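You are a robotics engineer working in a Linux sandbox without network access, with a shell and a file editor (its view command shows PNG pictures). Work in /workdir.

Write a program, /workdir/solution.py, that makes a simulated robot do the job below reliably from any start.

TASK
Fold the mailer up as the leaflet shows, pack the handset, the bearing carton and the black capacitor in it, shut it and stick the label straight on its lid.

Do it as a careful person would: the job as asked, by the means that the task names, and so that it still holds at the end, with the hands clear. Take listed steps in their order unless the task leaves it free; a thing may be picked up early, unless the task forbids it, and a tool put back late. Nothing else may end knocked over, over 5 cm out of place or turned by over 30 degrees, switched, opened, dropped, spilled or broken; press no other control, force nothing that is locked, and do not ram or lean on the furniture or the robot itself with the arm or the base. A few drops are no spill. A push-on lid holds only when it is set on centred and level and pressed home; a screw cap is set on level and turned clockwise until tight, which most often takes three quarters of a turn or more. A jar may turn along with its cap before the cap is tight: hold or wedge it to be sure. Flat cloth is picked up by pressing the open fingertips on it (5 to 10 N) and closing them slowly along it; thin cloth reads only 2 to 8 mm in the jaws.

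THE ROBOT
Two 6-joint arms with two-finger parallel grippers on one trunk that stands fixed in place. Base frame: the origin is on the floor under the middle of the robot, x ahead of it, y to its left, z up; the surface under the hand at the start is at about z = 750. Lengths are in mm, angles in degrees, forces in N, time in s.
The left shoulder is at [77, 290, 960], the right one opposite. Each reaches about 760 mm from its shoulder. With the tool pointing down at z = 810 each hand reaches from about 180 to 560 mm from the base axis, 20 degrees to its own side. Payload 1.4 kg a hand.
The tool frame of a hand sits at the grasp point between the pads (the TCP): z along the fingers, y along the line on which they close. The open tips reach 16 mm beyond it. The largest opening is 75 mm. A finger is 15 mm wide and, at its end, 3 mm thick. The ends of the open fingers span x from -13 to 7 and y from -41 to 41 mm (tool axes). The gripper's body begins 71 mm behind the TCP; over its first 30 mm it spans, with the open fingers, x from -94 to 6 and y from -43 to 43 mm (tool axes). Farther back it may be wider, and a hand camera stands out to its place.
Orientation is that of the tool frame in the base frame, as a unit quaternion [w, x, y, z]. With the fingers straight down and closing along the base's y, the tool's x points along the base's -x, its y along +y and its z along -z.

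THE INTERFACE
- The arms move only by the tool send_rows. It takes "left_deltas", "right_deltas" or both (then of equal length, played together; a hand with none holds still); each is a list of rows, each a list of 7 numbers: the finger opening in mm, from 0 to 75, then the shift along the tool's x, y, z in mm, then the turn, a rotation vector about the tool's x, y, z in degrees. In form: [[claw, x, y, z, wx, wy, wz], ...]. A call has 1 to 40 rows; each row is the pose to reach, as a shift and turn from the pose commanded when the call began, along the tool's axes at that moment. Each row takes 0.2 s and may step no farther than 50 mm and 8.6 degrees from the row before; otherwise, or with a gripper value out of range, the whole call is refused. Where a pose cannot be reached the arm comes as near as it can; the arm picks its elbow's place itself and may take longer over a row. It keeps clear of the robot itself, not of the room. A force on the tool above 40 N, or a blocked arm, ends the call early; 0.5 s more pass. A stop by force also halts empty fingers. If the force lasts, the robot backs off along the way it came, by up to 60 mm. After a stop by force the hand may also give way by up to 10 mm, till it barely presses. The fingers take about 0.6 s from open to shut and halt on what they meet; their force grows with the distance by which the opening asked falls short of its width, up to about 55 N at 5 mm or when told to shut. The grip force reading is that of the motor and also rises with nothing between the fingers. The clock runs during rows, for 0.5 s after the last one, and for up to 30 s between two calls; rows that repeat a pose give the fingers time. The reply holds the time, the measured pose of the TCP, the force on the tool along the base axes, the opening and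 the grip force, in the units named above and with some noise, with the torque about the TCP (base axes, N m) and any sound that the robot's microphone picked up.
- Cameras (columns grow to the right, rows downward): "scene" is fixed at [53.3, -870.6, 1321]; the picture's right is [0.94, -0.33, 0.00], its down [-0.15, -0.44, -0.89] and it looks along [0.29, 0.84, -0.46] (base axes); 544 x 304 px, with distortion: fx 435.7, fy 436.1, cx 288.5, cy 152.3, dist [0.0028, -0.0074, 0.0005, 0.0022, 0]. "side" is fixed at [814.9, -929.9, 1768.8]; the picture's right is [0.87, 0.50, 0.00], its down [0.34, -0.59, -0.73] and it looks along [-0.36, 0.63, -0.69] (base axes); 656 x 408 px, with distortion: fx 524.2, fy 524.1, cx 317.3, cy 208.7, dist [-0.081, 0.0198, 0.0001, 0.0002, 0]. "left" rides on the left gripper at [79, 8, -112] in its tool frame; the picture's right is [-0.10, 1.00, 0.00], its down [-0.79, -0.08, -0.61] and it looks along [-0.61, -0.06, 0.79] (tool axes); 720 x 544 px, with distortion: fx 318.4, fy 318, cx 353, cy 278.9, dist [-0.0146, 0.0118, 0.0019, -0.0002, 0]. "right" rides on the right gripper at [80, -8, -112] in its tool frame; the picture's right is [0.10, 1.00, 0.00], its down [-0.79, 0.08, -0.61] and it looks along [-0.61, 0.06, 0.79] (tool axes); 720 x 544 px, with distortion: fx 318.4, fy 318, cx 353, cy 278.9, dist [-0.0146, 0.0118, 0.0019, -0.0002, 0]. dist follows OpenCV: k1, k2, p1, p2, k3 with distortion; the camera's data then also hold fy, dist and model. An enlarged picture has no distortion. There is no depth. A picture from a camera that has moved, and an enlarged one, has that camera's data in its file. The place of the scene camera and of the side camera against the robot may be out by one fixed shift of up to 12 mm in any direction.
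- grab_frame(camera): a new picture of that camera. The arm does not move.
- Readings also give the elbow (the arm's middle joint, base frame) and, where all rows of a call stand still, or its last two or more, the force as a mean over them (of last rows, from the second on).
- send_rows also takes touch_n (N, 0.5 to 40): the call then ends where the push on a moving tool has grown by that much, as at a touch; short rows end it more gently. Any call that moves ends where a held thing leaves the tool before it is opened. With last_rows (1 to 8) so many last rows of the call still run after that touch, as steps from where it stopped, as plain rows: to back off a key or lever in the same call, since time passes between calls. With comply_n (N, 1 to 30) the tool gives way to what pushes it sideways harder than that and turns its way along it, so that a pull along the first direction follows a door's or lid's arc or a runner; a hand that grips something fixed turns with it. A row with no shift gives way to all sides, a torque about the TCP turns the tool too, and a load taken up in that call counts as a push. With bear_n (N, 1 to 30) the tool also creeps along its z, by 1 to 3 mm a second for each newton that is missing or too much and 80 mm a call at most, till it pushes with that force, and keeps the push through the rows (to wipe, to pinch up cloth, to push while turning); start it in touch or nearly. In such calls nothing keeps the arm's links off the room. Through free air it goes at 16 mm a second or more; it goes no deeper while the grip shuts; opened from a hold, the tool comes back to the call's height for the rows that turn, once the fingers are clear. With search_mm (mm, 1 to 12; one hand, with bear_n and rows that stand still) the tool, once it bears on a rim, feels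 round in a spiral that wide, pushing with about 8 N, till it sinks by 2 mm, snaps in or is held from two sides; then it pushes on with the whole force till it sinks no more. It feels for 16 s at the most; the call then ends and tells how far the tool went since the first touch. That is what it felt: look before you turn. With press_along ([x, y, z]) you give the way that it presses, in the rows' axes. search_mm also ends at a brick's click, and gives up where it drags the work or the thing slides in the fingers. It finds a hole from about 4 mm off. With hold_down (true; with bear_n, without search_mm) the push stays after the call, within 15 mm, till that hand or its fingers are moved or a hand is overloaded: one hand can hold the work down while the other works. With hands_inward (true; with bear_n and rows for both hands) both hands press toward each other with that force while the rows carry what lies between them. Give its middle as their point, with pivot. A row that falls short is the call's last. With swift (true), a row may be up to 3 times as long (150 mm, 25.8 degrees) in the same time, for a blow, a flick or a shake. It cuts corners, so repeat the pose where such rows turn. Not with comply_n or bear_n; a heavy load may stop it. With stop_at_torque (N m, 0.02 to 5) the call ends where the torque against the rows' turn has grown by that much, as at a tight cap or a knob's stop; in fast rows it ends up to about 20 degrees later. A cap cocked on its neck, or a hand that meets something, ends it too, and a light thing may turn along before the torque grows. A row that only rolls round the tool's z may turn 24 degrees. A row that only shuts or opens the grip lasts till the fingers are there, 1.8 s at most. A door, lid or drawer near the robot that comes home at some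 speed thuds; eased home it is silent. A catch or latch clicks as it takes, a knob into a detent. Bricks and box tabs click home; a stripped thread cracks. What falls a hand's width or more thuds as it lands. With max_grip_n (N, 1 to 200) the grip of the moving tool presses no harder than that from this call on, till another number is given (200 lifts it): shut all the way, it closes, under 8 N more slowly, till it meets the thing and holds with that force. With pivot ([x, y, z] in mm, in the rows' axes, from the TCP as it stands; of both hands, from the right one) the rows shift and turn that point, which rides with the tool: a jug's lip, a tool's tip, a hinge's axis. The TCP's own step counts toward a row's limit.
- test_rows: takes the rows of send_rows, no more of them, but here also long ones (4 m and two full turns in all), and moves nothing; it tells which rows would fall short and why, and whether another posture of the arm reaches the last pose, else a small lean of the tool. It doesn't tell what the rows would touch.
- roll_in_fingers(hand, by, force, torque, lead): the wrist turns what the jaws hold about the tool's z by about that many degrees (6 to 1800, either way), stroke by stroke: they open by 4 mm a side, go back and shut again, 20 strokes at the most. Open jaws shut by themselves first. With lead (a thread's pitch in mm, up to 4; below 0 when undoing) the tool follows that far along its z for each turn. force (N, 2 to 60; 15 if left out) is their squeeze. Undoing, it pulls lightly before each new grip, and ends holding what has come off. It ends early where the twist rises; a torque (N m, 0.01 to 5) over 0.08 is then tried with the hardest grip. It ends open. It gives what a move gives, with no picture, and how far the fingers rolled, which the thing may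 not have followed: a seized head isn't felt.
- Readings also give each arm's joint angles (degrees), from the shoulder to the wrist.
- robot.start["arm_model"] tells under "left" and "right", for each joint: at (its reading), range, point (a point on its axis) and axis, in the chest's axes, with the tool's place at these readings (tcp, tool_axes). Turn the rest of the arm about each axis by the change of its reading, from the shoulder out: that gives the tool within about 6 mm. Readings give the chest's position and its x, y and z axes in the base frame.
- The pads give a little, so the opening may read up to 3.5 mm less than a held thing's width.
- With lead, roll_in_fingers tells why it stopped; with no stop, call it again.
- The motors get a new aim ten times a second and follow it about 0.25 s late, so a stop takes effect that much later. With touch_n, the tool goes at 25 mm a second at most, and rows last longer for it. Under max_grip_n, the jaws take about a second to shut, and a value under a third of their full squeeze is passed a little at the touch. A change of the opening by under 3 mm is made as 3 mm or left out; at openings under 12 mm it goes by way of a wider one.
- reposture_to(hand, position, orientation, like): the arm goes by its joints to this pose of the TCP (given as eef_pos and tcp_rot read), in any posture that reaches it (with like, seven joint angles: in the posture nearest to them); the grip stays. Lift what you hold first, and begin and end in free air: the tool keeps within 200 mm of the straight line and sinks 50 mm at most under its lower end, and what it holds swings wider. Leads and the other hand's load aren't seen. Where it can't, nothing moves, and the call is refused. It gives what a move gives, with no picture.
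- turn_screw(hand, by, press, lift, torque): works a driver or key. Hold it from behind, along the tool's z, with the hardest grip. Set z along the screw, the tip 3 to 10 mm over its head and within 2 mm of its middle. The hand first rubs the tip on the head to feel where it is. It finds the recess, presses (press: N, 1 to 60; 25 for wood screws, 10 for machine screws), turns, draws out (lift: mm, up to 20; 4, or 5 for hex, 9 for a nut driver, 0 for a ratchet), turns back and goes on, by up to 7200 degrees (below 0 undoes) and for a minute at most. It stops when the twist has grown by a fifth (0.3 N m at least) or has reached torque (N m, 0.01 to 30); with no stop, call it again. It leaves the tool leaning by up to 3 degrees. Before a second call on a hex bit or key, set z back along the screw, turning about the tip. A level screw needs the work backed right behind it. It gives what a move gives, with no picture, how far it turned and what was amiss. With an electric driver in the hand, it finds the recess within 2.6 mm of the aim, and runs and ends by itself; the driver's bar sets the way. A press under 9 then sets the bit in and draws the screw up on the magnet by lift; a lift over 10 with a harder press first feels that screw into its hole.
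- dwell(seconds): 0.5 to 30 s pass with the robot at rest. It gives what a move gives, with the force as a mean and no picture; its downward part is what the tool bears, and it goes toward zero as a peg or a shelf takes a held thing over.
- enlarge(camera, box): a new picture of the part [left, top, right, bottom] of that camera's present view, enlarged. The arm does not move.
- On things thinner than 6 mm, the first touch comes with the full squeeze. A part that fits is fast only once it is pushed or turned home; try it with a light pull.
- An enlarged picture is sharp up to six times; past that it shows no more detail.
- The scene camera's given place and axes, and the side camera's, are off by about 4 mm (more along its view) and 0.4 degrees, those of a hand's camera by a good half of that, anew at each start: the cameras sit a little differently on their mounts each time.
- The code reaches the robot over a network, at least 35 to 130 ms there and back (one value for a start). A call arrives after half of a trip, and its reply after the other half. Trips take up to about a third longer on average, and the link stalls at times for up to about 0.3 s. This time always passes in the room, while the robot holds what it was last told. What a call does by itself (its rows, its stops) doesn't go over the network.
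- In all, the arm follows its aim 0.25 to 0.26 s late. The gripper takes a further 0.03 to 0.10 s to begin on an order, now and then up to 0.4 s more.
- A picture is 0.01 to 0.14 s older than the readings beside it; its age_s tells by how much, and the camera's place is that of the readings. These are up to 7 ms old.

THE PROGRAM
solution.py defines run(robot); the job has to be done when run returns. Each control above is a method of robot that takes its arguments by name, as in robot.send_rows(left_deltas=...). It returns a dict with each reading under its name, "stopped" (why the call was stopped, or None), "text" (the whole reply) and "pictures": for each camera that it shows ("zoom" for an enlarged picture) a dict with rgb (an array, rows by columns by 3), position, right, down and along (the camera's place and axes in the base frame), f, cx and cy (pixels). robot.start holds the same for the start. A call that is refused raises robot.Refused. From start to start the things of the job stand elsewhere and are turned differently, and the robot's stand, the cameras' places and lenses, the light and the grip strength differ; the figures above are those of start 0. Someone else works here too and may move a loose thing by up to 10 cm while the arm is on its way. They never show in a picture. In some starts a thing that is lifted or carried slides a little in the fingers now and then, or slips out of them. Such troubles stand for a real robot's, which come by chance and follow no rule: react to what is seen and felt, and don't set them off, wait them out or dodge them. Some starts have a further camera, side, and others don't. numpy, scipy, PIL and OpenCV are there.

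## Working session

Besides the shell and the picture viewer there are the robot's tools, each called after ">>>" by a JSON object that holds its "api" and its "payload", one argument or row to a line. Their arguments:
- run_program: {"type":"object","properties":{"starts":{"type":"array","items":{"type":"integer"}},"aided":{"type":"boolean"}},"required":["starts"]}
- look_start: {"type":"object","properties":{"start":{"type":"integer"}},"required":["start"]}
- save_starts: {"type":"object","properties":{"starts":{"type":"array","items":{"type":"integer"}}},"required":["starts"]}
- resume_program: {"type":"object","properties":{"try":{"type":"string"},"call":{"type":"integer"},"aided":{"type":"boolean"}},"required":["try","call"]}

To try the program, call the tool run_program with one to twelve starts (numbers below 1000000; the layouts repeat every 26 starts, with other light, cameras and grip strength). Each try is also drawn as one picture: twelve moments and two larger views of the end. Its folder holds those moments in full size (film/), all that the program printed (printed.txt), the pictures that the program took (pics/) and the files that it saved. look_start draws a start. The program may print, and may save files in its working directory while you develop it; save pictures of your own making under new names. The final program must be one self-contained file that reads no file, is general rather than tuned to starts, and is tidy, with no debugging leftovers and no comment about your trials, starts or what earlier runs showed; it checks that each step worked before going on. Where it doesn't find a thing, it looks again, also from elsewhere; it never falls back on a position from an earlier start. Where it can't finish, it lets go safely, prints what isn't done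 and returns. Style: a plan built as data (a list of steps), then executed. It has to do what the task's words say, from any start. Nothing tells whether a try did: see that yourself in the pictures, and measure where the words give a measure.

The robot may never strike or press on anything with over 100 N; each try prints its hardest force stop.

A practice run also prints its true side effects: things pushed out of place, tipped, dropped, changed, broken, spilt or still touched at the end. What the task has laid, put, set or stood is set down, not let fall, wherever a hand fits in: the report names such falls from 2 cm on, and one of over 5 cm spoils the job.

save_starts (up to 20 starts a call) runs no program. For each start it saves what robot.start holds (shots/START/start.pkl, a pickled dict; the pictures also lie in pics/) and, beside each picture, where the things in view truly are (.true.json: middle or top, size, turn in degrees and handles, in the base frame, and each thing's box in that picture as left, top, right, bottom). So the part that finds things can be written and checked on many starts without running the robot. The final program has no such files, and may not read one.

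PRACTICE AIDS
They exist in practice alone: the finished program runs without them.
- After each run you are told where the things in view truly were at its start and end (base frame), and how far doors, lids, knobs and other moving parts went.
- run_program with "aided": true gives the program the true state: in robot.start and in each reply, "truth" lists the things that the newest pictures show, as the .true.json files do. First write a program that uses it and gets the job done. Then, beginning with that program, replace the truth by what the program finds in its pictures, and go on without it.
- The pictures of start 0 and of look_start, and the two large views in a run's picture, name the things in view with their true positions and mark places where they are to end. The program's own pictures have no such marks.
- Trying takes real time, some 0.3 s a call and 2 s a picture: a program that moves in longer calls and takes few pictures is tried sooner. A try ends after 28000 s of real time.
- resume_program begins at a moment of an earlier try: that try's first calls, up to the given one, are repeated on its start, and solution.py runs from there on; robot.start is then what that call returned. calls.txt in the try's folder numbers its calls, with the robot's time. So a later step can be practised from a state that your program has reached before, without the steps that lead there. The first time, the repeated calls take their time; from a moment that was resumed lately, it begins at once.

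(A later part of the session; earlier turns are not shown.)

```bash
cd /workdir && sed -n 270,501p sol/80_fold.py; cat sol/90_plan.py
```

```text
def bend_back_wall(cell):
    """Press the floor down and swing the wing up as far as this grip allows."""
    high, follow = cell.mailer, holding(cell, 'left', 'left wing')
    front = high.point('floor', -56, 0)
    flat = Mailer(lying(*front[:2], high.yaw()) @ pose((56, 0, 0)), high.angles)
    lowering = [Mailer(blend(high.floor, flat.floor, t), flat.angles | {'back': 32 * t}) for t in (0.33, 0.67, 1)]
    cell.mailer = lowering[-1]
    T = pin_under_lid(cell)
    cell.mailer = high
    presses = [pose(apply(state.floor @ inv(flat.floor), apply(T, TIP)) - apply(T, TIP)) @ T for state in (high, *lowering)]
    cell.travel('right', raised(presses[0], 25), 0)
    cell.glide('right', presses[:1])
    cell.drive({'right': cell.path_through('right', presses[1:], -8 * UP),
                'left': cell.path_through('left', [follow(state) for state in lowering])}, 40)
    cell.glide('right', [T], -PIN_FORCE * UP)
    cell.mailer = lowering[-1]
    swing_wing(cell)
    snap(cell, 'swung', ('side',)); tipinfo(cell, 'left'); tipinfo(cell, 'right')


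def retake_wing(cell):
    """Take the wing again if it was lost while the lid was still low."""
    if not cell.pinches('left') and cell.mailer.angles['back'] < 50:
        states = stages(cell.mailer, 'back', FIRST_BEND, 22)
        bend = cell.mailer.angles['left wing'] + 12
        grip = pinch_poses(cell, 'left', 'left wing', WING_SPOT, states, range(-120, -39, 4), [bend], [-1], 50, ('other hand',))[1]
        come_down(cell, 'right', pin_under_lid(cell), PIN_FORCE)
        pinch(cell, 'left', grip, 50)
        cell.mailer = cell.mailer.folded({'left wing': bend})
        swing_wing(cell)


def raise_back_wall(cell):
    """Shift the grip and fold the lid far over the floor; the finger that holds the floor leaves on the way."""
    if cell.pinches('left'):
        states, poses = back_swing(cell, cell.mailer, FIRST_BEND, overfold(90))
        cell.grip('left', 14)
        cell.glide('left', poses[:1], 3 * states[0].poses['lid'][:3, 2])
    else:
        states, (_, _, *poses) = back_swing(cell, cell.mailer, cell.mailer.angles['back'], overfold(90), 50)
        come_down(cell, 'right', pin_under_lid(cell), PIN_FORCE)
        pinch(cell, 'left', poses[0], 50)
    squeeze(cell, 'left', PINCH_FORCE + 10)
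    snap(cell, 'regrasped', ('side',)); tipinfo(cell, 'left'); tipinfo(cell, 'right')
    pinned = sum(state.angles['back'] <= PIN_LEAVES for state in states)
    forces = [3.8 * state.poses['lid'][:3, 2] - 2 * UP for state in states]
    cell.glide('left', poses[1:pinned], forces[1:pinned])
    cell.mailer = states[pinned - 1]
    snap(cell, 'pin leaves', ('side',)); tipinfo(cell, 'left'); tipinfo(cell, 'right')
    T = cell.arms['right'].target()
    cell.glide('right', [T, backed(raised(T, 8), 110)], ZERO, 90)
    cell.mailer = states[-1]
    watch(cell, 'right')
    snap(cell, 'unpinned')
    cell.glide('left', poses[pinned:], -5 * UP, wait=1)
    snap(cell, 'over', ('scene', 'side', 'right')); tipinfo(cell, 'left')
    cell.wait(4)
    rest = sum(state.angles['back'] < 86 for state in states)
    cell.glide('left', poses[rest:][::-1], ZERO)
    cell.mailer = states[rest].folded({'left wing': 0})
    let_go(cell, 'left')
    cell.mailer = cell.mailer.folded({'back': 88})
    watch(cell, 'left')
    cell.look(HANDS, {'back': 10, 'lid': 6, 'left wing': 12})


def raise_front_wall(cell):
    states = stages(cell.mailer, 'front', overfold(87))
    T = pin_pose(cell, 'left', floor_points(cell, (26, 35)), states, (14, 20, 26, 34), (0, 1, 1))
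    come_down(cell, 'left', T, PIN_FORCE + 2)
    fold_over(cell, 'right', 'front', (-98, -50), 87, UPRIGHT, {'back': 3, 'left front ear': 10, 'right front ear': 10})
    lift_off(cell, 'left')
    watch(cell, 'left')
    cell.look(HANDS, {'front': 3, 'back': 3, 'left front ear': 5, 'right front ear': 5})


def hold_box(cell, hand):
    """Pinch the front wall on the hand's own side and press the box onto the board."""
    s = SIGN[hand]
    states = [cell.mailer, tilted(cell.mailer, OTHER[hand], CURL[0][0])]
    grip = pinch_poses(cell, hand, 'front', (-102, 32 * s), states, -s * np.arange(25, 51, 5), [89], opening=30)[1]
    pinch(cell, hand, grip)
    cell.glide(hand, [grip], -PIN_FORCE * UP)
    cell.mailer = cell.mailer.folded({'front': 89})
    cell.look(HANDS, {'front': 3}, (4, 4, 0.3, 0.2, 0.2, 2.5))


def release_box(cell, hand):
    cell.glide(hand, [cell.arms[hand].target()], ZERO)
    let_go(cell, hand)
    watch(cell, hand)
    cell.look(HANDS, {'front': 3, 'back': 3, 'lid': 3})


def shift_box(cell):
    """Draw the held box to where it is finished."""
    cell.glide('left', [cell.arms['left'].target()], ZERO)
    carry(cell, 'left', 'front', box_place(cell), lambda place: place[1] > cell.label[1, 3] + 380, 4)
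    cell.glide('left', [cell.arms['left'].target()], -PIN_FORCE * UP)
    watch(cell, 'right')
    cell.look(HANDS, {'front': 3, 'back': 3, 'lid': 3})


def fold_ear(cell, side, wall):
    ear = f'{side} {wall} ear'
    spot = (69 if wall == 'back' else -73, 120 * SIDES[side])
    least = 83 if cell.mailer.angles[f'{OTHER[side]} inner'] > 45 else 77
    fold_over(cell, side, ear, spot, 88, UPRIGHT, {'back': 3, 'front': 2}, {'back': least} if wall == 'back' else {})


def square_back_wall(cell, side):
    """A folded wall gives easily backward; push it upright again by the lid's wing."""
    wing = f'{side} wing'
    states = stages(cell.mailer, 'back', 95, 10)
    forces = [1.2 * state.poses[wing][:3, 2] for state in states]
    poses = sweep_poses(cell, side, wing, (180, 100 * SIDES[side]), states, forces, (45, 57, 70))
    cell.travel(side, poses[0], 0)
    cell.glide(side, poses[1:3])
    cell.glide(side, poses[3:], forces[1:], 40, wait=0.6)
    cell.mailer = states[-1]
    snap(cell, 'squared'); tipinfo(cell, side)
    cell.glide(side, poses[-2::-1], ZERO)
    cell.mailer = cell.mailer.folded({'back': 86})
    watch(cell, side)
    cell.look(HANDS, {'back': 6, 'lid': 5, wing: 8})


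CURL = ((11, 0, 0), (7, 9, 7), (3, 18, 13), (0, 28, 20), (0, 45, 28), (0, 62, 34), (0, 78, 38), (0, 90, 42))
ROLL = ((42, 52, 14), (70, 54, 14), (92, 54, 14), (112, 48, 12), (135, 38, 7), (157, 22, 0))


def tilted(mailer, side, angle):
    """The box with one side raised."""
    s = SIDES[side]
    return Mailer(mailer.floor @ about((0, -87 * s, 0), rx(s * angle)), mailer.angles)


def curled(mailer, side, outer, inner):
    return mailer.folded({f'{side} outer': outer, f'{side} top': inner / 2, f'{side} inner': inner / 2})


def rolled_in(cell, side):
    angles = cell.mailer.angles
    return angles[f'{side} outer'] > 83 and angles[f'{side} top'] + angles[f'{side} inner'] > 164


def roll_poses(cell, side):
    """How the jaws straddle a raised wall while one finger rolls its inner wall over; the last pose squeezes it."""
    s, box = SIDES[side], cell.mailer
    states = [curled(box, side, 90, inner) for inner, _, _ in ROLL] + [curled(box, side, 90, 180)]
    handled = tuple(f'{side} {part}' for part in ('outer', 'top', 'inner', 'front ear', 'back ear'))

    def place(lean, k):
        R = box.floor[:3, :3] @ rx(-s * ROLL[k][2] if k < len(ROLL) else 0) @ aim(0, lean, 0)
        if k == len(ROLL):
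            return standing(box.point('floor', 0, 83.5 * s, 22), R)
        touch = standing(states[k].point(f'{side} inner', 0, 191 * s, -CARD / 2), R, -states[k].poses[f'{side} inner'][:3, 2])
        return touch @ pose((0, s * ROLL[k][1] / 2, 0))

    return states, cell.choose(side, range(8, 37, 4), place, [cell.obstacles(side, state, handled) for state in states],
                               [opening for _, opening, _ in ROLL] + [10], forces=ZERO)


def seat_tabs(cell, hand, T):
    """Squeeze the rolled wall shut and slide the fingers down it till both tabs click into the floor."""
    wanted = cell.clicks + 2
    for force in (7, 10, 7, 12):
        cell.arms[hand].opening = 0
        insist(cell, hand, T, ZERO, 20, wait=1.2, max_grip_n=15)
        snap(cell, 'squeezed', (OTHER[hand],)); tipinfo(cell, hand)
        insist(cell, hand, raised(T, -14), -1.8 * force * UP, 15, wait=0.6, max_grip_n=force)
        snap(cell, 'slid', (OTHER[hand],)); tipinfo(cell, hand)
        cell.glide(hand, [cell.arms[hand].tool()], ZERO)
        if cell.clicks >= wanted:
            return
        cell.grip(hand, 16)
        cell.glide(hand, [raised(T, 4)])
    raise Trouble('the tabs do not click into the floor')


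def lift_flap(cell, side, follow):
    """Tilt the held box till its flap is seen high enough for a fingertip to get under it; gives the hand's tilt."""
    holder, box, tilt = OTHER[side], cell.mailer, CURL[0][0]
    cell.mailer = tilted(box, side, tilt).folded({f'{holder} outer': max(tilt / 2, box.angles[f'{holder} outer'])})
    height = lambda: cell.mailer.point(f'{side} inner', 0, 212 * SIDES[side])[2]
    wanted = height()
    cell.glide(holder, [follow(box)], ZERO)
    for _ in range(4):
        cell.glide(holder, [follow(tilted(box, side, tilt))], ZERO)
        cell.settle(holder)
        cell.look(HANDS, {'front': 3, f'{side} outer': 2}, (3, 3, 4, 4, 4, 2))
        report(cell, 'tilt %.1f lack %.1f' % (tilt, wanted - height()))
        if height() > wanted - 6:
            return tilt
        tilt += min(5, (wanted - height()) / 5)
    raise Trouble(f'the {side} flap does not come off the board')


def roll_side(cell, side):
    """Tilt the box to get a finger under the flap, curl the flap in over the ears and squeeze it home."""
    holder, s, box, panel = OTHER[side], SIDES[side], cell.mailer, f'{side} inner'
    follow, inward = holding(cell, holder, 'front', True), -s * box.floor[:3, 1]
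    resistance = lambda states: np.array([state.poses[panel][:3, 2] * (1 + state.angles[panel] / 14) for state in states])
    rolled, rolls = roll_poses(cell, side)
    states = [tilted(curled(box, side, outer, inner), side, tilt) for tilt, outer, inner in CURL]
    lowered, forces = sum(tilt > 0 for tilt, _, _ in CURL), resistance(states)
    scale = lift_flap(cell, side, follow) / CURL[0][0]
    lowering = [follow(tilted(box, side, scale * tilt)) for tilt, _, _ in CURL[1:lowered + 1]]
    poses = sweep_poses(cell, side, panel, (0, 191 * s), states, forces, ending=rolls[0][:3, :3])
    cell.travel(side, poses[0], 0)
    cell.glide(side, poses[1:3])
    cell.drive({side: cell.path_through(side, poses[3:lowered + 3], forces[1:lowered + 1]),
                holder: cell.path_through(holder, lowering)}, 40)
    cell.glide(holder, [follow(box)], -PIN_FORCE * UP)
    cell.glide(side, poses[lowered + 3:], forces[lowered + 1:])
    drift = pose((cell.arms[holder].tip() - apply(follow(box), TIP)) * (1, 1, 0))
    cell.mailer = states[-1].moved(drift)
    cell.look([holder], {f'{side} top': 8, panel: 8}, (3, 3, 0.3, 0.2, 0.2, 2))
    drift = cell.mailer.floor @ inv(box.floor)
    snap(cell, 'upright', ()); tipinfo(cell, side)
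    forces = resistance(rolled) + 2.5 * inward
    cell.arms[side].opening = 13
    for k, (inner, opening, _) in enumerate(ROLL):
        insist(cell, side, drift @ rolls[k], forces[k] if inner < 120 else -3 * UP, 40, opening=opening)
    cell.glide(holder, [cell.arms[holder].tool()], -2 * UP)
    cell.mailer = rolled[-1].moved(drift)
    seat_tabs(cell, side, drift @ rolls[-1])
    let_go(cell, side, 30, 75)
    watch(cell, side)
    cell.look(HANDS, {f'{side} outer': 3, f'{side} inner': 8, 'back': 2, 'lid': 3})
# ---------------------------------------------------------------------------- the plan

Stage = namedtuple('Stage', 'job done creases steps')      # creases: those that a mishap in this stage may leave anywhere


def bent(*limits):
    """The check that creases, each followed by its least angle, are folded."""
    return lambda cell: all(cell.mailer.angles[crease] > least for crease, least in zip(limits[::2], limits[1::2]))


def side_stage(side, before, after):
    holder = OTHER[side]
    parts = [f'{side} {part}' for part in ('outer', 'top', 'inner', 'back ear', 'front ear')]
    return Stage(f'fold the {side} ears in and roll the {side} wall over them', lambda cell: rolled_in(cell, side), ['back', *parts],
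                 [(hold_box, holder), *before, (fold_ear, side, 'back'), (fold_ear, side, 'front'), *after,
                  (roll_side, side), (release_box, holder)])


def packing_stage(name):
    return Stage(f'pack the {name}', lambda cell: packed(cell, name) and not still_to_slide(cell, name), [],
                 [(park, 'right'), (put_in, name), (slide_over, name)])


PLAN = [
    Stage('find the mailer, the items and the label', lambda cell: cell.label is not None, None,
          [(find_mailer,), (calibrate_arms,), (survey,)]),
    Stage('clear the space', lambda cell: not in_the_way(cell), [], [(clear_space,)]),
    Stage('lift the lid off the board', bent('back', 15), ['front', 'back', 'left wing'],
          [(slide_to_edge,), (tip_blank,), (take_wing,), (bend_front_wall,), (carry_blank,), (bend_back_wall,)]),
    Stage('fold the back wall up', bent('back', UPRIGHT), ['back', 'lid', 'left wing'], [(retake_wing,), (raise_back_wall,)]),
    Stage('fold the front wall up', bent('front', UPRIGHT), ['front'], [(raise_front_wall,)]),
    side_stage('left', [], [(square_back_wall, 'left')]),
    side_stage('right', [(shift_box,)], []),
    *map(packing_stage, PLACES),
    Stage('fold the tuck and the right wing in', bent('tuck', FLAPS['tuck'][2], 'right wing', FLAPS['right wing'][2]),
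          ['lid', 'tuck', 'right wing'],
          [(look_at_box,), (hold_lid, 'left', 'left wing'), (fold_flap, 'right', 'tuck'), (fold_flap, 'right', 'right wing'),
           (release_lid, 'left')]),
    Stage('fold the left wing in', bent('left wing', FLAPS['left wing'][2]), ['lid', 'tuck', 'left wing'],
          [(hold_lid, 'right', 'tuck'), (fold_flap, 'left', 'left wing'), (release_lid, 'right')]),
    Stage('shut the lid', bent('lid', SHUT - 4), ['lid', 'tuck'], [(shut_lid,), (press_lid,)]),
    Stage('peel the label off its feeder', lambda cell: cell.label_grip is not None, [], [(peel_label,)]),
    Stage('stick the label on the lid', lambda cell: cell.labelled, [], [(lay_label,), (stick_label,), (smooth_label,)]),
    Stage('leave the lid shut', bent('lid', SHUT - 4), ['lid'], [(shut_lid,), (press_lid,)]),
]


# ---------------------------------------------------------------------------- carrying it out

ATTEMPTS = 4


def free_hand(cell, hand):
    """Stop pressing, let go and draw back."""
    arm = cell.arms[hand]
    insist(cell, hand, arm.tool(), ZERO, 60)
    if arm.tip()[2] < BOARD_Z + 100 or cell.touches(hand):
        cell.grip(hand, min(75, arm.width + 14))
        for distance in (70, 35):
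            with suppress(Trouble):
                return insist(cell, hand, backed(arm.target(), distance), ZERO, 60)


def recover(cell, creases):
    """After a mishap: free the hands, but for one that holds the label, and see how the mailer lies now."""
    hands = [hand for hand in HANDS if hand == 'left' or cell.label_grip is None]
    for hand in hands:
        free_hand(cell, hand)
    if creases is None:
        return
    cell.mailer = cell.mailer.level()
    for height in (30, 110):
        with suppress(Trouble):
            for hand in hands:
                watch(cell, hand, height)
            cell.look(hands, dict.fromkeys(creases, 22), (30, 30, 0.3, 0.2, 0.2, 12))
            return cell.look(hands, dict.fromkeys(creases, 5))
    raise Trouble('the mailer is not to be seen')


def perform(cell, action, *arguments):
    action(cell, *arguments)


def carry_out(cell, stage):
    """Take a stage's steps and check its result; after a mishap, look again and try anew."""
    for _ in range(ATTEMPTS):
        try:
            for step in stage.steps:
                perform(cell, *step)
            if stage.done(cell):
                return True
            raise Trouble('the result is not as it should be')
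        except (Trouble, cell.robot.Refused) as trouble:
            print(f'Trying to {stage.job}: {trouble}')
        with suppress(Trouble, cell.robot.Refused):
            recover(cell, stage.creases)
            if stage.done(cell):
                return True
    return False


def run(robot):
    cell = Cell(robot)
    for number, stage in enumerate(PLAN):
        if not carry_out(cell, stage):
            print('Not done: ' + '; '.join(later.job for later in PLAN[number:]) + '.')
            break
    else:
        print('The mailer is folded, packed, shut and labelled.')
    for hand, action in product(HANDS, (free_hand, park)):
        with suppress(Trouble, robot.Refused):
            action(cell, hand)
```

```bash
cd /workdir && cat sol/82_pack.py dev/harness.py dev/dry.py dev/f3.py
```

```text
# ---------------------------------------------------------------------------- packing

# Where an item is set down in the box, and the y to which it is then slid: by the walls the open hand has no room.
PLACES = {'bearing carton': (-5, -14, -46), 'black capacitor': (-4, 17, 49), 'handset': (1, 5, 5)}
ITEM_GRIP = 11
OVER_WALL, OVER_ITEMS = 85, 32
UNDER_LID = (30, 36)      # the leans with which the hand clears the upright lid


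def footprint(name, T):
    length, width, _ = ITEMS[name][0]
    return apply(T, block_cloud((-length / 2, length / 2), (-width / 2, width / 2), (0, 0), 8))


def plan_transfer(cell, name, start, place, lift, leans=range(-30, 41, 6)):
    """The left hand's poses above and at an item's start, and above and at its place."""
    (length, width, _), _ = ITEMS[name]
    turns = [pose(rotation=rz(angle)) for angle in range(0, 360, 90 if length == width else 180)]
    grips = list(product(leans, (0, -length / 8, length / 8)))
    options = [(start @ turn_ @ grip, place @ pose(rotation=rz(flip)) @ grip)
               for lean, shift in grips for grip in [standing((shift, 0, 4), aim(0, lean, 0))]
               for turn_, flip in product(turns, (0, 180))]
    penalties = np.repeat([abs(lean) / 20 + abs(shift) / 4 for lean, shift in grips], len(options) // len(grips))
    return cell.choose('left', options, lambda option, k: raised(option[k // 2], lift * (1 - k % 2)),
                       [cell.obstacles('left', without=(name,))] * 4, [width + 30, width + 30, width, width + 4], penalties=penalties)


def around(point, radius):
    return lambda x, y: np.hypot(x - point[0], y - point[1]) < radius


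def find_again(cell, name):
    """Look for an item from where the hand is, and else from above its surroundings; gives how far it has moved."""
    last = cell.items[name][:2, 3]
    if not spot_item(cell, name, [cell.view('left')], around(last, 40)):
        spots = last + [(0, 0), (60, 80), (0, -100), (-60, 100), (100, 0)]
        if not any(spot_item(cell, name, views, on_board(cell)) for views in views_from_above(cell, 'left', spots)):
            raise Trouble(f'the {name} is not to be seen')
    return np.linalg.norm(cell.items[name][:2, 3] - last)


def set_down(cell, T):
    cell.glide('left', [raised(T, 24)])
    cell.settle('left')
    cell.glide('left', [raised(T, -3)], speed=30, wait=0.2)
    if cell.miss('left')[2] < -12:
        raise Trouble('the item does not get down to its place')


def transfer(cell, name, place, lift):
    """Pick an item up and set it down in a place."""
    arm, size = cell.arms['left'], ITEMS[name][0]
    poses = plan_transfer(cell, name, cell.items[name], place, lift)
    for _ in range(4):
        cell.travel('left', raised(poses[1], OVER_WALL), size[1] + 26)
        moved = find_again(cell, name)
        poses = plan_transfer(cell, name, cell.items[name], place, lift)
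        if moved < 12 and gap(arm.target(), poses[0])[1] < 20:
            break
    cell.travel('left', raised(poses[1], 30))
    cell.glide('left', [raised(poses[1], 3)])
    cell.settle('left')
    cell.glide('left', [poses[1]])
    if abs(cell.grip('left', 0, ITEM_GRIP, 1.6) - size[1] + 1) > 4:
        raise Trouble(f'the {name} is not in the fingers')
    snap(cell, 'gripped', ('left',)); tipinfo(cell, 'left')
    arm.carries(solid_of(size, cell.items[name]))
    try:
        cell.glide('left', [raised(poses[1], OVER_ITEMS)], ZERO, 100)
        (cell.approach if lift == OVER_WALL else cell.travel)('left', poses[2], speed=140, without=(name,))
        cell.settle('left', 2, 1)
        set_down(cell, poses[3])
        cell.items[name] = place
    except Trouble:
        if arm.width > size[1] - 6:
            cell.travel('left', raised(poses[1], OVER_ITEMS), speed=140, without=(name,))
            set_down(cell, poses[1])
        raise
    finally:
        arm.load = ()
    snap(cell, 'set down', ('left',)); tipinfo(cell, 'left')
    cell.grip('left', size[1] + 6)
    cell.glide('left', [raised(poses[3], OVER_WALL)], ZERO, 90)


def set_aside(cell, name, beside=NOTHING):
    """Take an item to a free place on the board, where it lies well for packing."""
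    things = cKDTree(np.vstack([cell.obstacles('left', without=(name, 'other hand')), beside])[:, :2])
    places = [pose((x, y, BOARD_Z), rz(yaw)) for x, y, yaw in product(range(270, 511, 20), range(100, 481, 20), range(0, 180, 30))]

    def cost(T):
        points = footprint(name, T)[:, :2]
        room = min(things.query(points)[0].min(), 15 + min(points[:, 0].min() - cell.edge, cell.end - points[:, 1].max()), 50)
        return abs(T[:2, 3] - (410, 300)).sum() / 20 + abs(yaw_of(T) - 90) / 10 - room if room > 20 else np.inf

    for place in sorted((T for T in places if cost(T) < np.inf), key=cost)[:60]:
        if possible(plan_transfer, cell, name, place, place, OVER_WALL, UNDER_LID[1:]) \
                and possible(plan_transfer, cell, name, cell.items[name], place, OVER_ITEMS):
            transfer(cell, name, place, OVER_ITEMS)
            cell.grip('left', ITEMS[name][0][1] + 26)
            return find_again(cell, name)
    raise Trouble(f'there is no free place for the {name}')


def work_area(cell):
    """Where the blank is to be folded, and where the open lid would hinder the hand from picking."""
    x, y, _ = box_place(cell)
    return np.vstack([Mailer(lying(*work_place(cell))).cloud(), block_cloud((x - 30, x + 160), (y, y + 195), (BOARD_Z, BOARD_Z), 12)])


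def in_the_way(cell):
    area = cKDTree(work_area(cell)[:, :2])
    return [name for name, T in cell.items.items() if area.query(footprint(name, T)[:, :2])[0].min() < 15]


def clear_space(cell):
    for name in in_the_way(cell):
        set_aside(cell, name, work_area(cell))


def in_box_frame(cell, name):
    return apply(inv(cell.mailer.floor), footprint(name, cell.items[name]))[:, :2]


def packed(cell, name):
    """Whether an item was last seen on the box's floor, clear of where the lid's flaps go in."""
    return (abs(in_box_frame(cell, name)).max(0) < (60, 79)).all()


def still_to_slide(cell, name):
    _, first, last = PLACES[name]
    return np.sign(last - first) * (last - in_box_frame(cell, name)[:, 1].mean()) > 5


def look_into_box(cell, name):
    middle = cell.mailer.point('floor', 0, 0, CARD / 2)
    cell.travel('left', cell.vantage('left', middle, 260, heading=cell.mailer.yaw(), lean=10), 75)
    views = [cell.view('left')]
    T, match = refind_block(views, ITEMS[name][0], cell.items[name])
    if match > 0.45:
        cell.items[name] = T
    elif not spot_item(cell, name, views, around(middle, 80), middle[2]):
        find_again(cell, name)
        raise Trouble(f'the {name} is not in the box')
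    print('   seen', apply(inv(cell.mailer.floor), cell.items[name][:3, 3]))


def put_in(cell, name):
    """Set an item down in the box; one that lies awkwardly is first turned on the board."""
    if not packed(cell, name):
        place = cell.mailer.floor @ pose((*PLACES[name][:2], CARD / 2))
        if not possible(plan_transfer, cell, name, cell.items[name], place, OVER_WALL):
            set_aside(cell, name)
        transfer(cell, name, place, OVER_WALL)
        look_into_box(cell, name)


def slide_over(cell, name):
    """Push an item toward its side wall with the shut fingertips."""
    goal = PLACES[name][2]
    s = np.sign(goal)
    for _ in range(3):
        points = in_box_frame(cell, name)
        (x, y), side = points.mean(0), s * (s * points[:, 1]).min()
        if not still_to_slide(cell, name):
            return
        tips = [cell.mailer.point('floor', x + 3, at_y, 5) for at_y in (side - 13 * s, side + goal - y - 4 * s)]
        rotations = [aim(cell.mailer.yaw(), lean, 0) for lean in range(18, 43, 6)]
        above, beside, pushed = cell.choose('left', rotations, lambda R, k: raised(standing(tips[k // 2], R), OVER_WALL * (k == 0)),
                                            [cell.obstacles('left', without=(name,))] * 3)
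        cell.travel('left', above, 0)
        cell.glide('left', [raised(beside, 22)])
        cell.settle('left', 2, 1)
        cell.glide('left', [beside, pushed], speed=40)
        cell.settle('left', 2, 1)
        cell.glide('left', [beside, above], ZERO, 90)
        cell.items[name] = pose((goal - y) * cell.mailer.floor[:3, 1]) @ cell.items[name]
        look_into_box(cell, name)


# ======== dev harness
final_run=run
import pickle, time, traceback, glob, os
np.set_printoptions(precision=1, suppress=True, linewidth=220)
import builtins
def print(*a,**k):
    t=' '.join(map(str,a))
    if LOGGING: open('detail.txt','a').write(t+'\n')
    if not LOGGING or t.startswith(('Trying','Not done','The mailer','   label-lid')): builtins.print(t[:150] if LOGGING else t,**k)
LOGGING=False
class Spy:
    def __init__(s, robot, n=0):
        s._r=robot; s.start=robot.start; s.Refused=robot.Refused; s.n=n; s.truth=robot.start.get('truth'); s.clock=0; s.pic=None; s.log=[]
    def __getattr__(s, name):
        f=getattr(s._r,name)
        def call(**k):
            r=f(**k); s.n+=1
            if r.get('truth') is not None: s.truth=r['truth']
            s.clock=r.get('clock',s.clock)
            for t in r.get('truth') or []:
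                if t['name'] in ('mailer','label',*ITEMS):
                    p=np.array(t['centre']); o=s.__dict__.setdefault('last',{}).get(t['name'],p); s.last[t['name']]=p
                    if np.linalg.norm(p-o)>12: print('   MOVED',s.n,t['name'],o,'->',p,'yaw',t['yaw'],'tilt',t['tilt'])
            if r.get('pictures'): s.pic=list(r['pictures'].values())[0]
            for key in r:
                if 'sound' in key or 'heard' in key: print('   SOUND',s.n,key,r[key])
            if name=='send_rows':
                t=r['text'].split('clock')[0].strip()
                if t or r['stopped']: print('   TEXT',s.n,r['stopped'],t[:400])
                for l in r['text'].split('\n'):
                    if 'out of reach' in l or 'leant' in l: print('   REACH',s.n,l[:220])
                s.log.append((s.n,{a:b for a,b in r.items() if a not in('pictures',)}))
            return r
        return call
def state_of(cell):
    d=dict(cell.__dict__); d.pop('robot'); d['arms']={h:dict(a.__dict__) for h,a in cell.arms.items()}
    d['mailer']=None if cell.mailer is None else (cell.mailer.floor,cell.mailer.angles); return d
def restore(cell,d):
    d=dict(d); arms={}; d.setdefault('clicks',0); d.setdefault('end',400. if d['label'] is None else d['label'][1,3]+760); d.setdefault('labelled',False); d.setdefault('label_grip',None)
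    for h,a in d['arms'].items(): arms[h]=Arm(h); arms[h].__dict__.update(a)
    d['arms']=arms; d['mailer']=d['mailer'] and Mailer(*d['mailer']); cell.__dict__.update(d)
TNAME={'front wall':'front','back wall':'back','lid':'lid','tuck flap':'tuck'}
def true_state(cell):
    fl=None; ang={}
    for t in cell.robot.truth or []:
        n=t['name']
        if n=='mailer': fl=(np.array(t['centre']),t['yaw']+90,t['tilt'])
        elif n.startswith('mailer ') and 'now' in t:
            k=n[7:]; k=TNAME.get(k,k).replace(' outer wall',' outer').replace(' inner wall',' inner').replace(' wall top',' top').replace(' lid wing',' wing'); ang[k]=t['now']
    return fl,ang
def short(n): return ''.join(w[0] for w in n.split()).upper() if ' ' in n else n
def report(cell,tag=''):
    m=cell.mailer; fl,ang=true_state(cell); s='   [%d t%.0f %s]'%(cell.robot.n,cell.robot.clock,tag)
    if m is not None:
        s+=' M %s yaw %.1f'%(m.floor[:3,3],m.yaw())
        if fl is not None:
            W=getattr(cell,'to_world',np.eye(4)); s+=' (true %s %.0f tilt %s)'%(apply(W,fl[0]),wrap(fl[1]+yaw_of(W)),fl[2])
        s+=' '+' '.join('%s %.0f/%s'%(short(n),m.angles.get(n,-999),'%.0f'%ang[n] if n in ang else '?') for n in list(CREASES)+[k for k in ang if k not in CREASES] if (abs(m.angles.get(n,9))>2.5 or abs(ang.get(n,0))>2.5) and not (m.angles['left inner']>45 and m.angles['right inner']>45 and not cell.items.get('handset',np.eye(4))[2,3]<762.5 and n.split()[-1] in ('ear','outer','top','inner')))
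    print(s)
def tipinfo(cell,h,tag=''):
    a=cell.arms[h]; print('   [%d %s] %s tip(m) %s miss %s F %s w %.1f'%(cell.robot.n,tag,h[0],apply(inv(cell.mailer.floor),a.tip()),cell.miss(h),a.force,a.width))
_view=Cell.view
def spy_view(cell,camera,*a):
    v=_view(cell,camera,*a)
    if isinstance(cell.robot,Spy):
        st=state_of(cell); st.pop('fixed')
        pickle.dump(dict(pic=cell.robot.pic,camera=v.camera,clear=np.packbits(v.clear),name=camera,state=st,truth=cell.robot.truth),open('v%04d.pkl'%cell.robot.n,'wb'))
    return v
Cell.view=spy_view
def snap(cell,tag='',cams=('scene','side')):
    if not cams: cell.robot.grab_frame(camera='scene')
    for c in cams:
        if c in HANDS or c in cell.fixed: cell.view(c)
    report(cell,tag)
def run(robot):
    global PLAN, recover, ATTEMPTS, LOGGING
    LOGGING=True
    k0=0; flat=[(i,st) for i,S in enumerate(PLAN) for st in S.steps]; ATTEMPTS=TRIES
    if RESUME:
        run_,k0=RESUME; ck=pickle.load(open(glob.glob('/workdir/runs/%s/ck%02d.pkl'%(run_,k0))[0],'rb'))
        cell=Cell.__new__(Cell); restore(cell,ck['state']); cell.robot=Spy(robot,ck['n'])
    else: cell=Cell(Spy(robot))
    class Stop(BaseException): pass
    skip=[k0]
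    def wrapped(k,action):
        def go(cell,*args):
            if k<skip[0]: return
            skip[0]=0
            if not os.path.exists('ck%02d.pkl'%k): pickle.dump(dict(state=state_of(cell),n=cell.robot.n),open('ck%02d.pkl'%k,'wb'))
            if k==STOP: raise Stop
            t=time.time(); c=time.process_time(); n=cell.robot.n; print('== %d %s %s (call %d)'%(k,action.__name__,' '.join(args),cell.robot.n))
            try: action(cell,*args)
            except Exception as e:
                print('FAILED',repr(e),[f.name+':'+str(f.lineno) for f in traceback.extract_tb(e.__traceback__)][1:])
                for h in HANDS: cell.mailer and tipinfo(cell,h)
                try: snap(cell,'fail',('scene','side','left','right'))
                except Exception as e2: print(repr(e2))
                raise
            finally: pickle.dump(cell.robot.log,open('log.pkl','wb'))
            if action is calibrate_arms:
                fl,_=true_state(cell)
                if fl is not None: cell.to_world=cell.mailer.floor@inv(lying(fl[0][0],fl[0][1],fl[1]))
            if cell.robot.n>n and action is not park: report(cell,'real %.0f cpu %.0f'%(time.time()-t,time.process_time()-c))
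        return go
    PLAN=[S._replace(steps=[(wrapped(k,st[0]),*st[1:]) for k,(j,st) in enumerate(flat) if j==i]) for i,S in enumerate(PLAN) if i>=flat[k0][0]]
    _recover=recover
    def recover(cell,creases):
        try: _recover(cell,creases)
        except Exception as e:
            print('RECOVERY FAILED',repr(e),[f.name+':'+str(f.lineno) for f in traceback.extract_tb(e.__traceback__)][1:]); raise
        finally: report(cell,'recovered')
    globals()['Cell']=lambda r:cell
    try: final_run(cell.robot)
    except Stop: pass
    snap(cell,'end',('side',))
    T={t['name']:t for t in cell.robot.truth or []}
    if 'label' in T and 'mailer lid' in T and hasattr(cell,'to_world'):
        t=T['label']; y=T['mailer']['yaw']+90 if 'mailer' in T else cell.mailer.yaw()-yaw_of(cell.to_world)
        print('   label-lid',rz(-y)@(np.subtract(t['centre'],T['mailer lid']['centre'])),'yaw %.0f'%wrap(t['yaw']+90-y,90),'tilt',t['tilt'])
# dry.py first_step last_step layouts...   kinematic dry run without physics or pictures
exec(open('/workdir/dev/lib.py').read())
class Fake:
    Refused=KeyError
    n=0; clock=0; truth=None
    def __init__(s,st): s.start=st; s.T={h:rpose(st,h) for h in HANDS}; s.w={h:75 for h in HANDS}
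    def reply(s):
        r={'stopped':None,'text':'','heard':'click'}
        for h in HANDS:
            q=Rotation.from_matrix(s.T[h][:3,:3]).as_quat(); r[h+'_eef_pos']=s.T[h][:3,3]; r[h+'_tcp_rot']=q[[3,0,1,2]]; r[h+'_gripper_width']=s.w[h]; r[h+'_ft_force']=[0,0,0]
        return r
    def test_rows(s,**k): return {'text':'every row'}
    def dwell(s,seconds): s.clock+=seconds; return s.reply()
    def send_rows(s,**k):
        s.n+=1
        for h in HANDS:
            if h+'_deltas' in k:
                rows=k[h+'_deltas']; P=[np.eye(4)]+[pose(d[1:4],turn(d[4:7])) for d in rows]
                g=np.array([gap(a,b) for a,b in zip(P,P[1:])]); assert (g.max(0)<(50,8.6)).all(),g
                s.T[h]=s.T[h]@P[-1]; s.w[h]=rows[-1][0]; n=len(rows)
        s.clock+=.2*n+.7
        return s.reply()
def fake_cell(s):
    T=things(s); c=Cell(Fake(start(s))); M=T['mailer']; c.mailer=Mailer(lying(*M['centre'][:2],M['yaw']+90)); L=T['label']['centre']
    c.label=pose(L); c.edge=L[0]-178.; c.end=L[1]+760.; c.unseen=np.zeros((0,3))
    c.items={n:pose((*T[n]['centre'][:2],BOARD_Z),rz(T[n]['yaw']+(90 if n=='handset' else 0))) for n in ITEMS}
    for h in ('right','left'): park(c,h)
    return c
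Cell.look=lambda s,cams,ad=None,floor_doubt=None,**k:{n:0 for n in ad or {}}
snap=tipinfo=report=lab=lambda *a,**k:0
Cell.view=lambda s,c:None
refind_block=lambda v,size,T:(T,1)
Cell.pinches=lambda s,h:s.arms[h].opening==0
match_solid=lambda *a:1
spot_item=spot_label=lambda *a,**k:True
label_offset=lambda *a:np.eye(4)
_lib=look_into_box
def look_into_box(c,n):
    import inspect
    _lib(c,n)
_aside=set_aside
def set_aside(c,n,*a):
    p=c.items[n][:2,3]; _aside(c,n,*a); print('    aside',n,bool(a),p,c.items[n][:2,3],round(yaw_of(c.items[n])))
_print=print
def print(*a,**k):
    if a and not str(a[0]).startswith(('      push','   seen')): _print(*a,**k)
_grip=Cell.grip
def grip(s,hand,opening,force=200,wait=0.6):
    w=_grip(s,hand,opening,force,wait)
    if force==ITEM_GRIP: return ITEMS[min(s.items,key=lambda n:np.linalg.norm(s.items[n][:3,3]-s.arms[hand].tip()))][0][1]-1
    return max(w,1.5)
Cell.grip=grip
_note=Cell.note
def note(s,r):
    _note(s,r)
    for a in s.arms.values():
        if getattr(a,'goal',None) is not None: a.joints=a.goal
    return r
Cell.note=note
Cell.miss=lambda s,h:np.zeros(3)
def describe(T,M=None):
    z=T[:3,2]; lean=np.degrees(np.arccos(-z[2])); hd=np.degrees(np.arctan2(z[1],z[0])) if lean>1 else 0
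    return 'h%.0f l%.0f s%.0f'%(hd,lean,yaw_of(pose(rotation=aim(hd,lean,0).T@T[:3,:3]))*-1)
_choose=Cell.choose; SHOTS=[]
def choose(s,hand,options,place,scenes,opening=0,change=None,penalties=0.,forces=None,steady=2):
    k=dict(change=change,penalties=penalties,forces=forces,steady=steady)
    a=s.arms[hand]; O=np.broadcast_to(opening,len(scenes))
    try: P=_choose(s,hand,options,place,scenes,opening,**k)
    except Trouble:
        if VERBOSE:
            pen=np.broadcast_to(k.get('penalties',0.),(len(scenes),len(options)))
            for j,c in enumerate(scenes):
                Ts=[T for i,o in enumerate(options) if np.isfinite(pen[j,i]) for T in [place(o,j)] if T is not None]
                R=[(s.room(hand,q,c,O[j],True),joint_margin(q),T) for T in Ts for q in [a.readings_for(T)] if joint_margin(q)>3]; R.sort(key=lambda r:-r[0])
                print('      scene',j,'allowed',len(Ts),'reach',len(R),'room',sum(r[0]>3 for r in R),['%s r%.0f m%.0f'%(describe(r[2]),r[0],r[1]) for r in R[:4]])
        raise
    if VERBOSE:
        print('    ',hand[0],' | '.join('%s r%.0f m%.0f'%(describe(T),s.room(hand,a.readings_for(T),c,o,True),joint_margin(a.readings_for(T))) for T,c,o in zip(P,scenes,O)))
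    SHOTS.append([(hand,T,c,o) for T,c,o in zip(P,scenes,O)])
    return P
Cell.choose=choose
def draw(c,hand,T,cloud,opening,eye=(-500,-600,600),centre=None,W=500,f=1100):
    a=c.arms[hand]; centre=c.mailer.floor[:3,3]+(0,0,70) if centre is None else centre; z=-unit(eye); x=unit(np.cross(z,UP)); C=pose(centre+eye,np.array([x,np.cross(z,x),z]).T)
    v=View.__new__(View); v.camera=C; v.focal=np.array([f,f]); v.centre=np.array([W/2,W*.4]); v.lens=np.zeros(5); im=np.full((int(W*.8),W,3),255,np.uint8)
    for P,col in ((SHELF,(200,200,200)),(cloud,(40,110,190)),(spaced((c.edge,-500,762),(c.edge,500,762),4),(0,160,0))):
        for u in v.project(P): cv2.circle(im,(int(u[0]),int(u[1])),1,col,-1)
    for part in a.shape(opening).parts: cv2.polylines(im,[cv2.convexHull(v.project(apply(T,part)).astype(np.int32))],True,(0,0,0),1)
    cv2.polylines(im,[v.project(np.array([F[:3,3] for F in a.frames(a.readings_for(T))[:5]])).astype(np.int32)],False,(200,0,0),2)
    return im
VERBOSE=False
FLAT=[(st[0].__name__,*st) for S in PLAN for st in S.steps]
def dry(s,k0,k1,prepare=None):
    t=time.time(); os.makedirs('/workdir/dev/st',exist_ok=True)
    if k0>3:
        f='/workdir/dev/st/%d_%d.pkl'%(s,k0)
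        if not os.path.exists(f): print(s,'no state'); return
        c=Cell.__new__(Cell); st,clock=pickle.load(open(f,'rb')); restore(c,st); c.robot=Fake(start(s)); c.robot.clock=clock
        c.robot.T={h:a.command for h,a in c.arms.items()}; c.robot.w={h:a.width for h,a in c.arms.items()}
    else: c=fake_cell(s)
    if prepare: prepare(c)
    for k,(what,action,*args) in list(enumerate(FLAT))[k0:k1+1]:
        if VERBOSE: print('  ',k,what)
        try: action(c,*args)
        except Trouble as e:
            print(s,'FAILED',k,what,e,[f.name for f in traceback.extract_tb(e.__traceback__)][1:],c.mailer.floor[:2,3],round(c.mailer.yaw()),flush=True)
            for f in glob.glob('/workdir/dev/st/%d_*.pkl'%s):
                if int(f[:-4].split('_')[-1])>k: os.remove(f)
            return c
        pickle.dump((state_of(c),c.robot.clock),open('/workdir/dev/st/%d_%d.pkl'%(s,k+1),'wb'))
    print(s,'ok t%.0f cpu %.0f'%(c.robot.clock,time.time()-t),c.mailer.floor[:3,3],round(c.mailer.yaw()),flush=True); return c
if __name__=='__main__':
    L=[int(a) for a in sys.argv[3:]] or range(26); VERBOSE=len(L)<4
    for s in L: dry(s,int(sys.argv[1]),int(sys.argv[2]))
exec(open('/workdir/dev/dry.py').read().split("if __name__")[0])
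def real(r,k):
    c=load_cell(r,k); s=int(r.split('start')[1])%26; c.robot=Fake(start(s)); c.robot.T={h:a.command for h,a in c.arms.items()}; c.robot.w={h:a.width for h,a in c.arms.items()}; return c
VERBOSE=True
for r,k in (('077_start3',7),('077_start2',21),('077_start0',12),('077_start17',17)):
    c=real(r,k); print(r,FLAT[k][0],c.mailer.floor[:3,3],c.mailer.yaw(),c.edge,c.label[:3,3],{h:a.errors[:6] for h,a in c.arms.items()})
    try: FLAT[k][1](c,*FLAT[k][2:])
    except Trouble as e: print(e)
```

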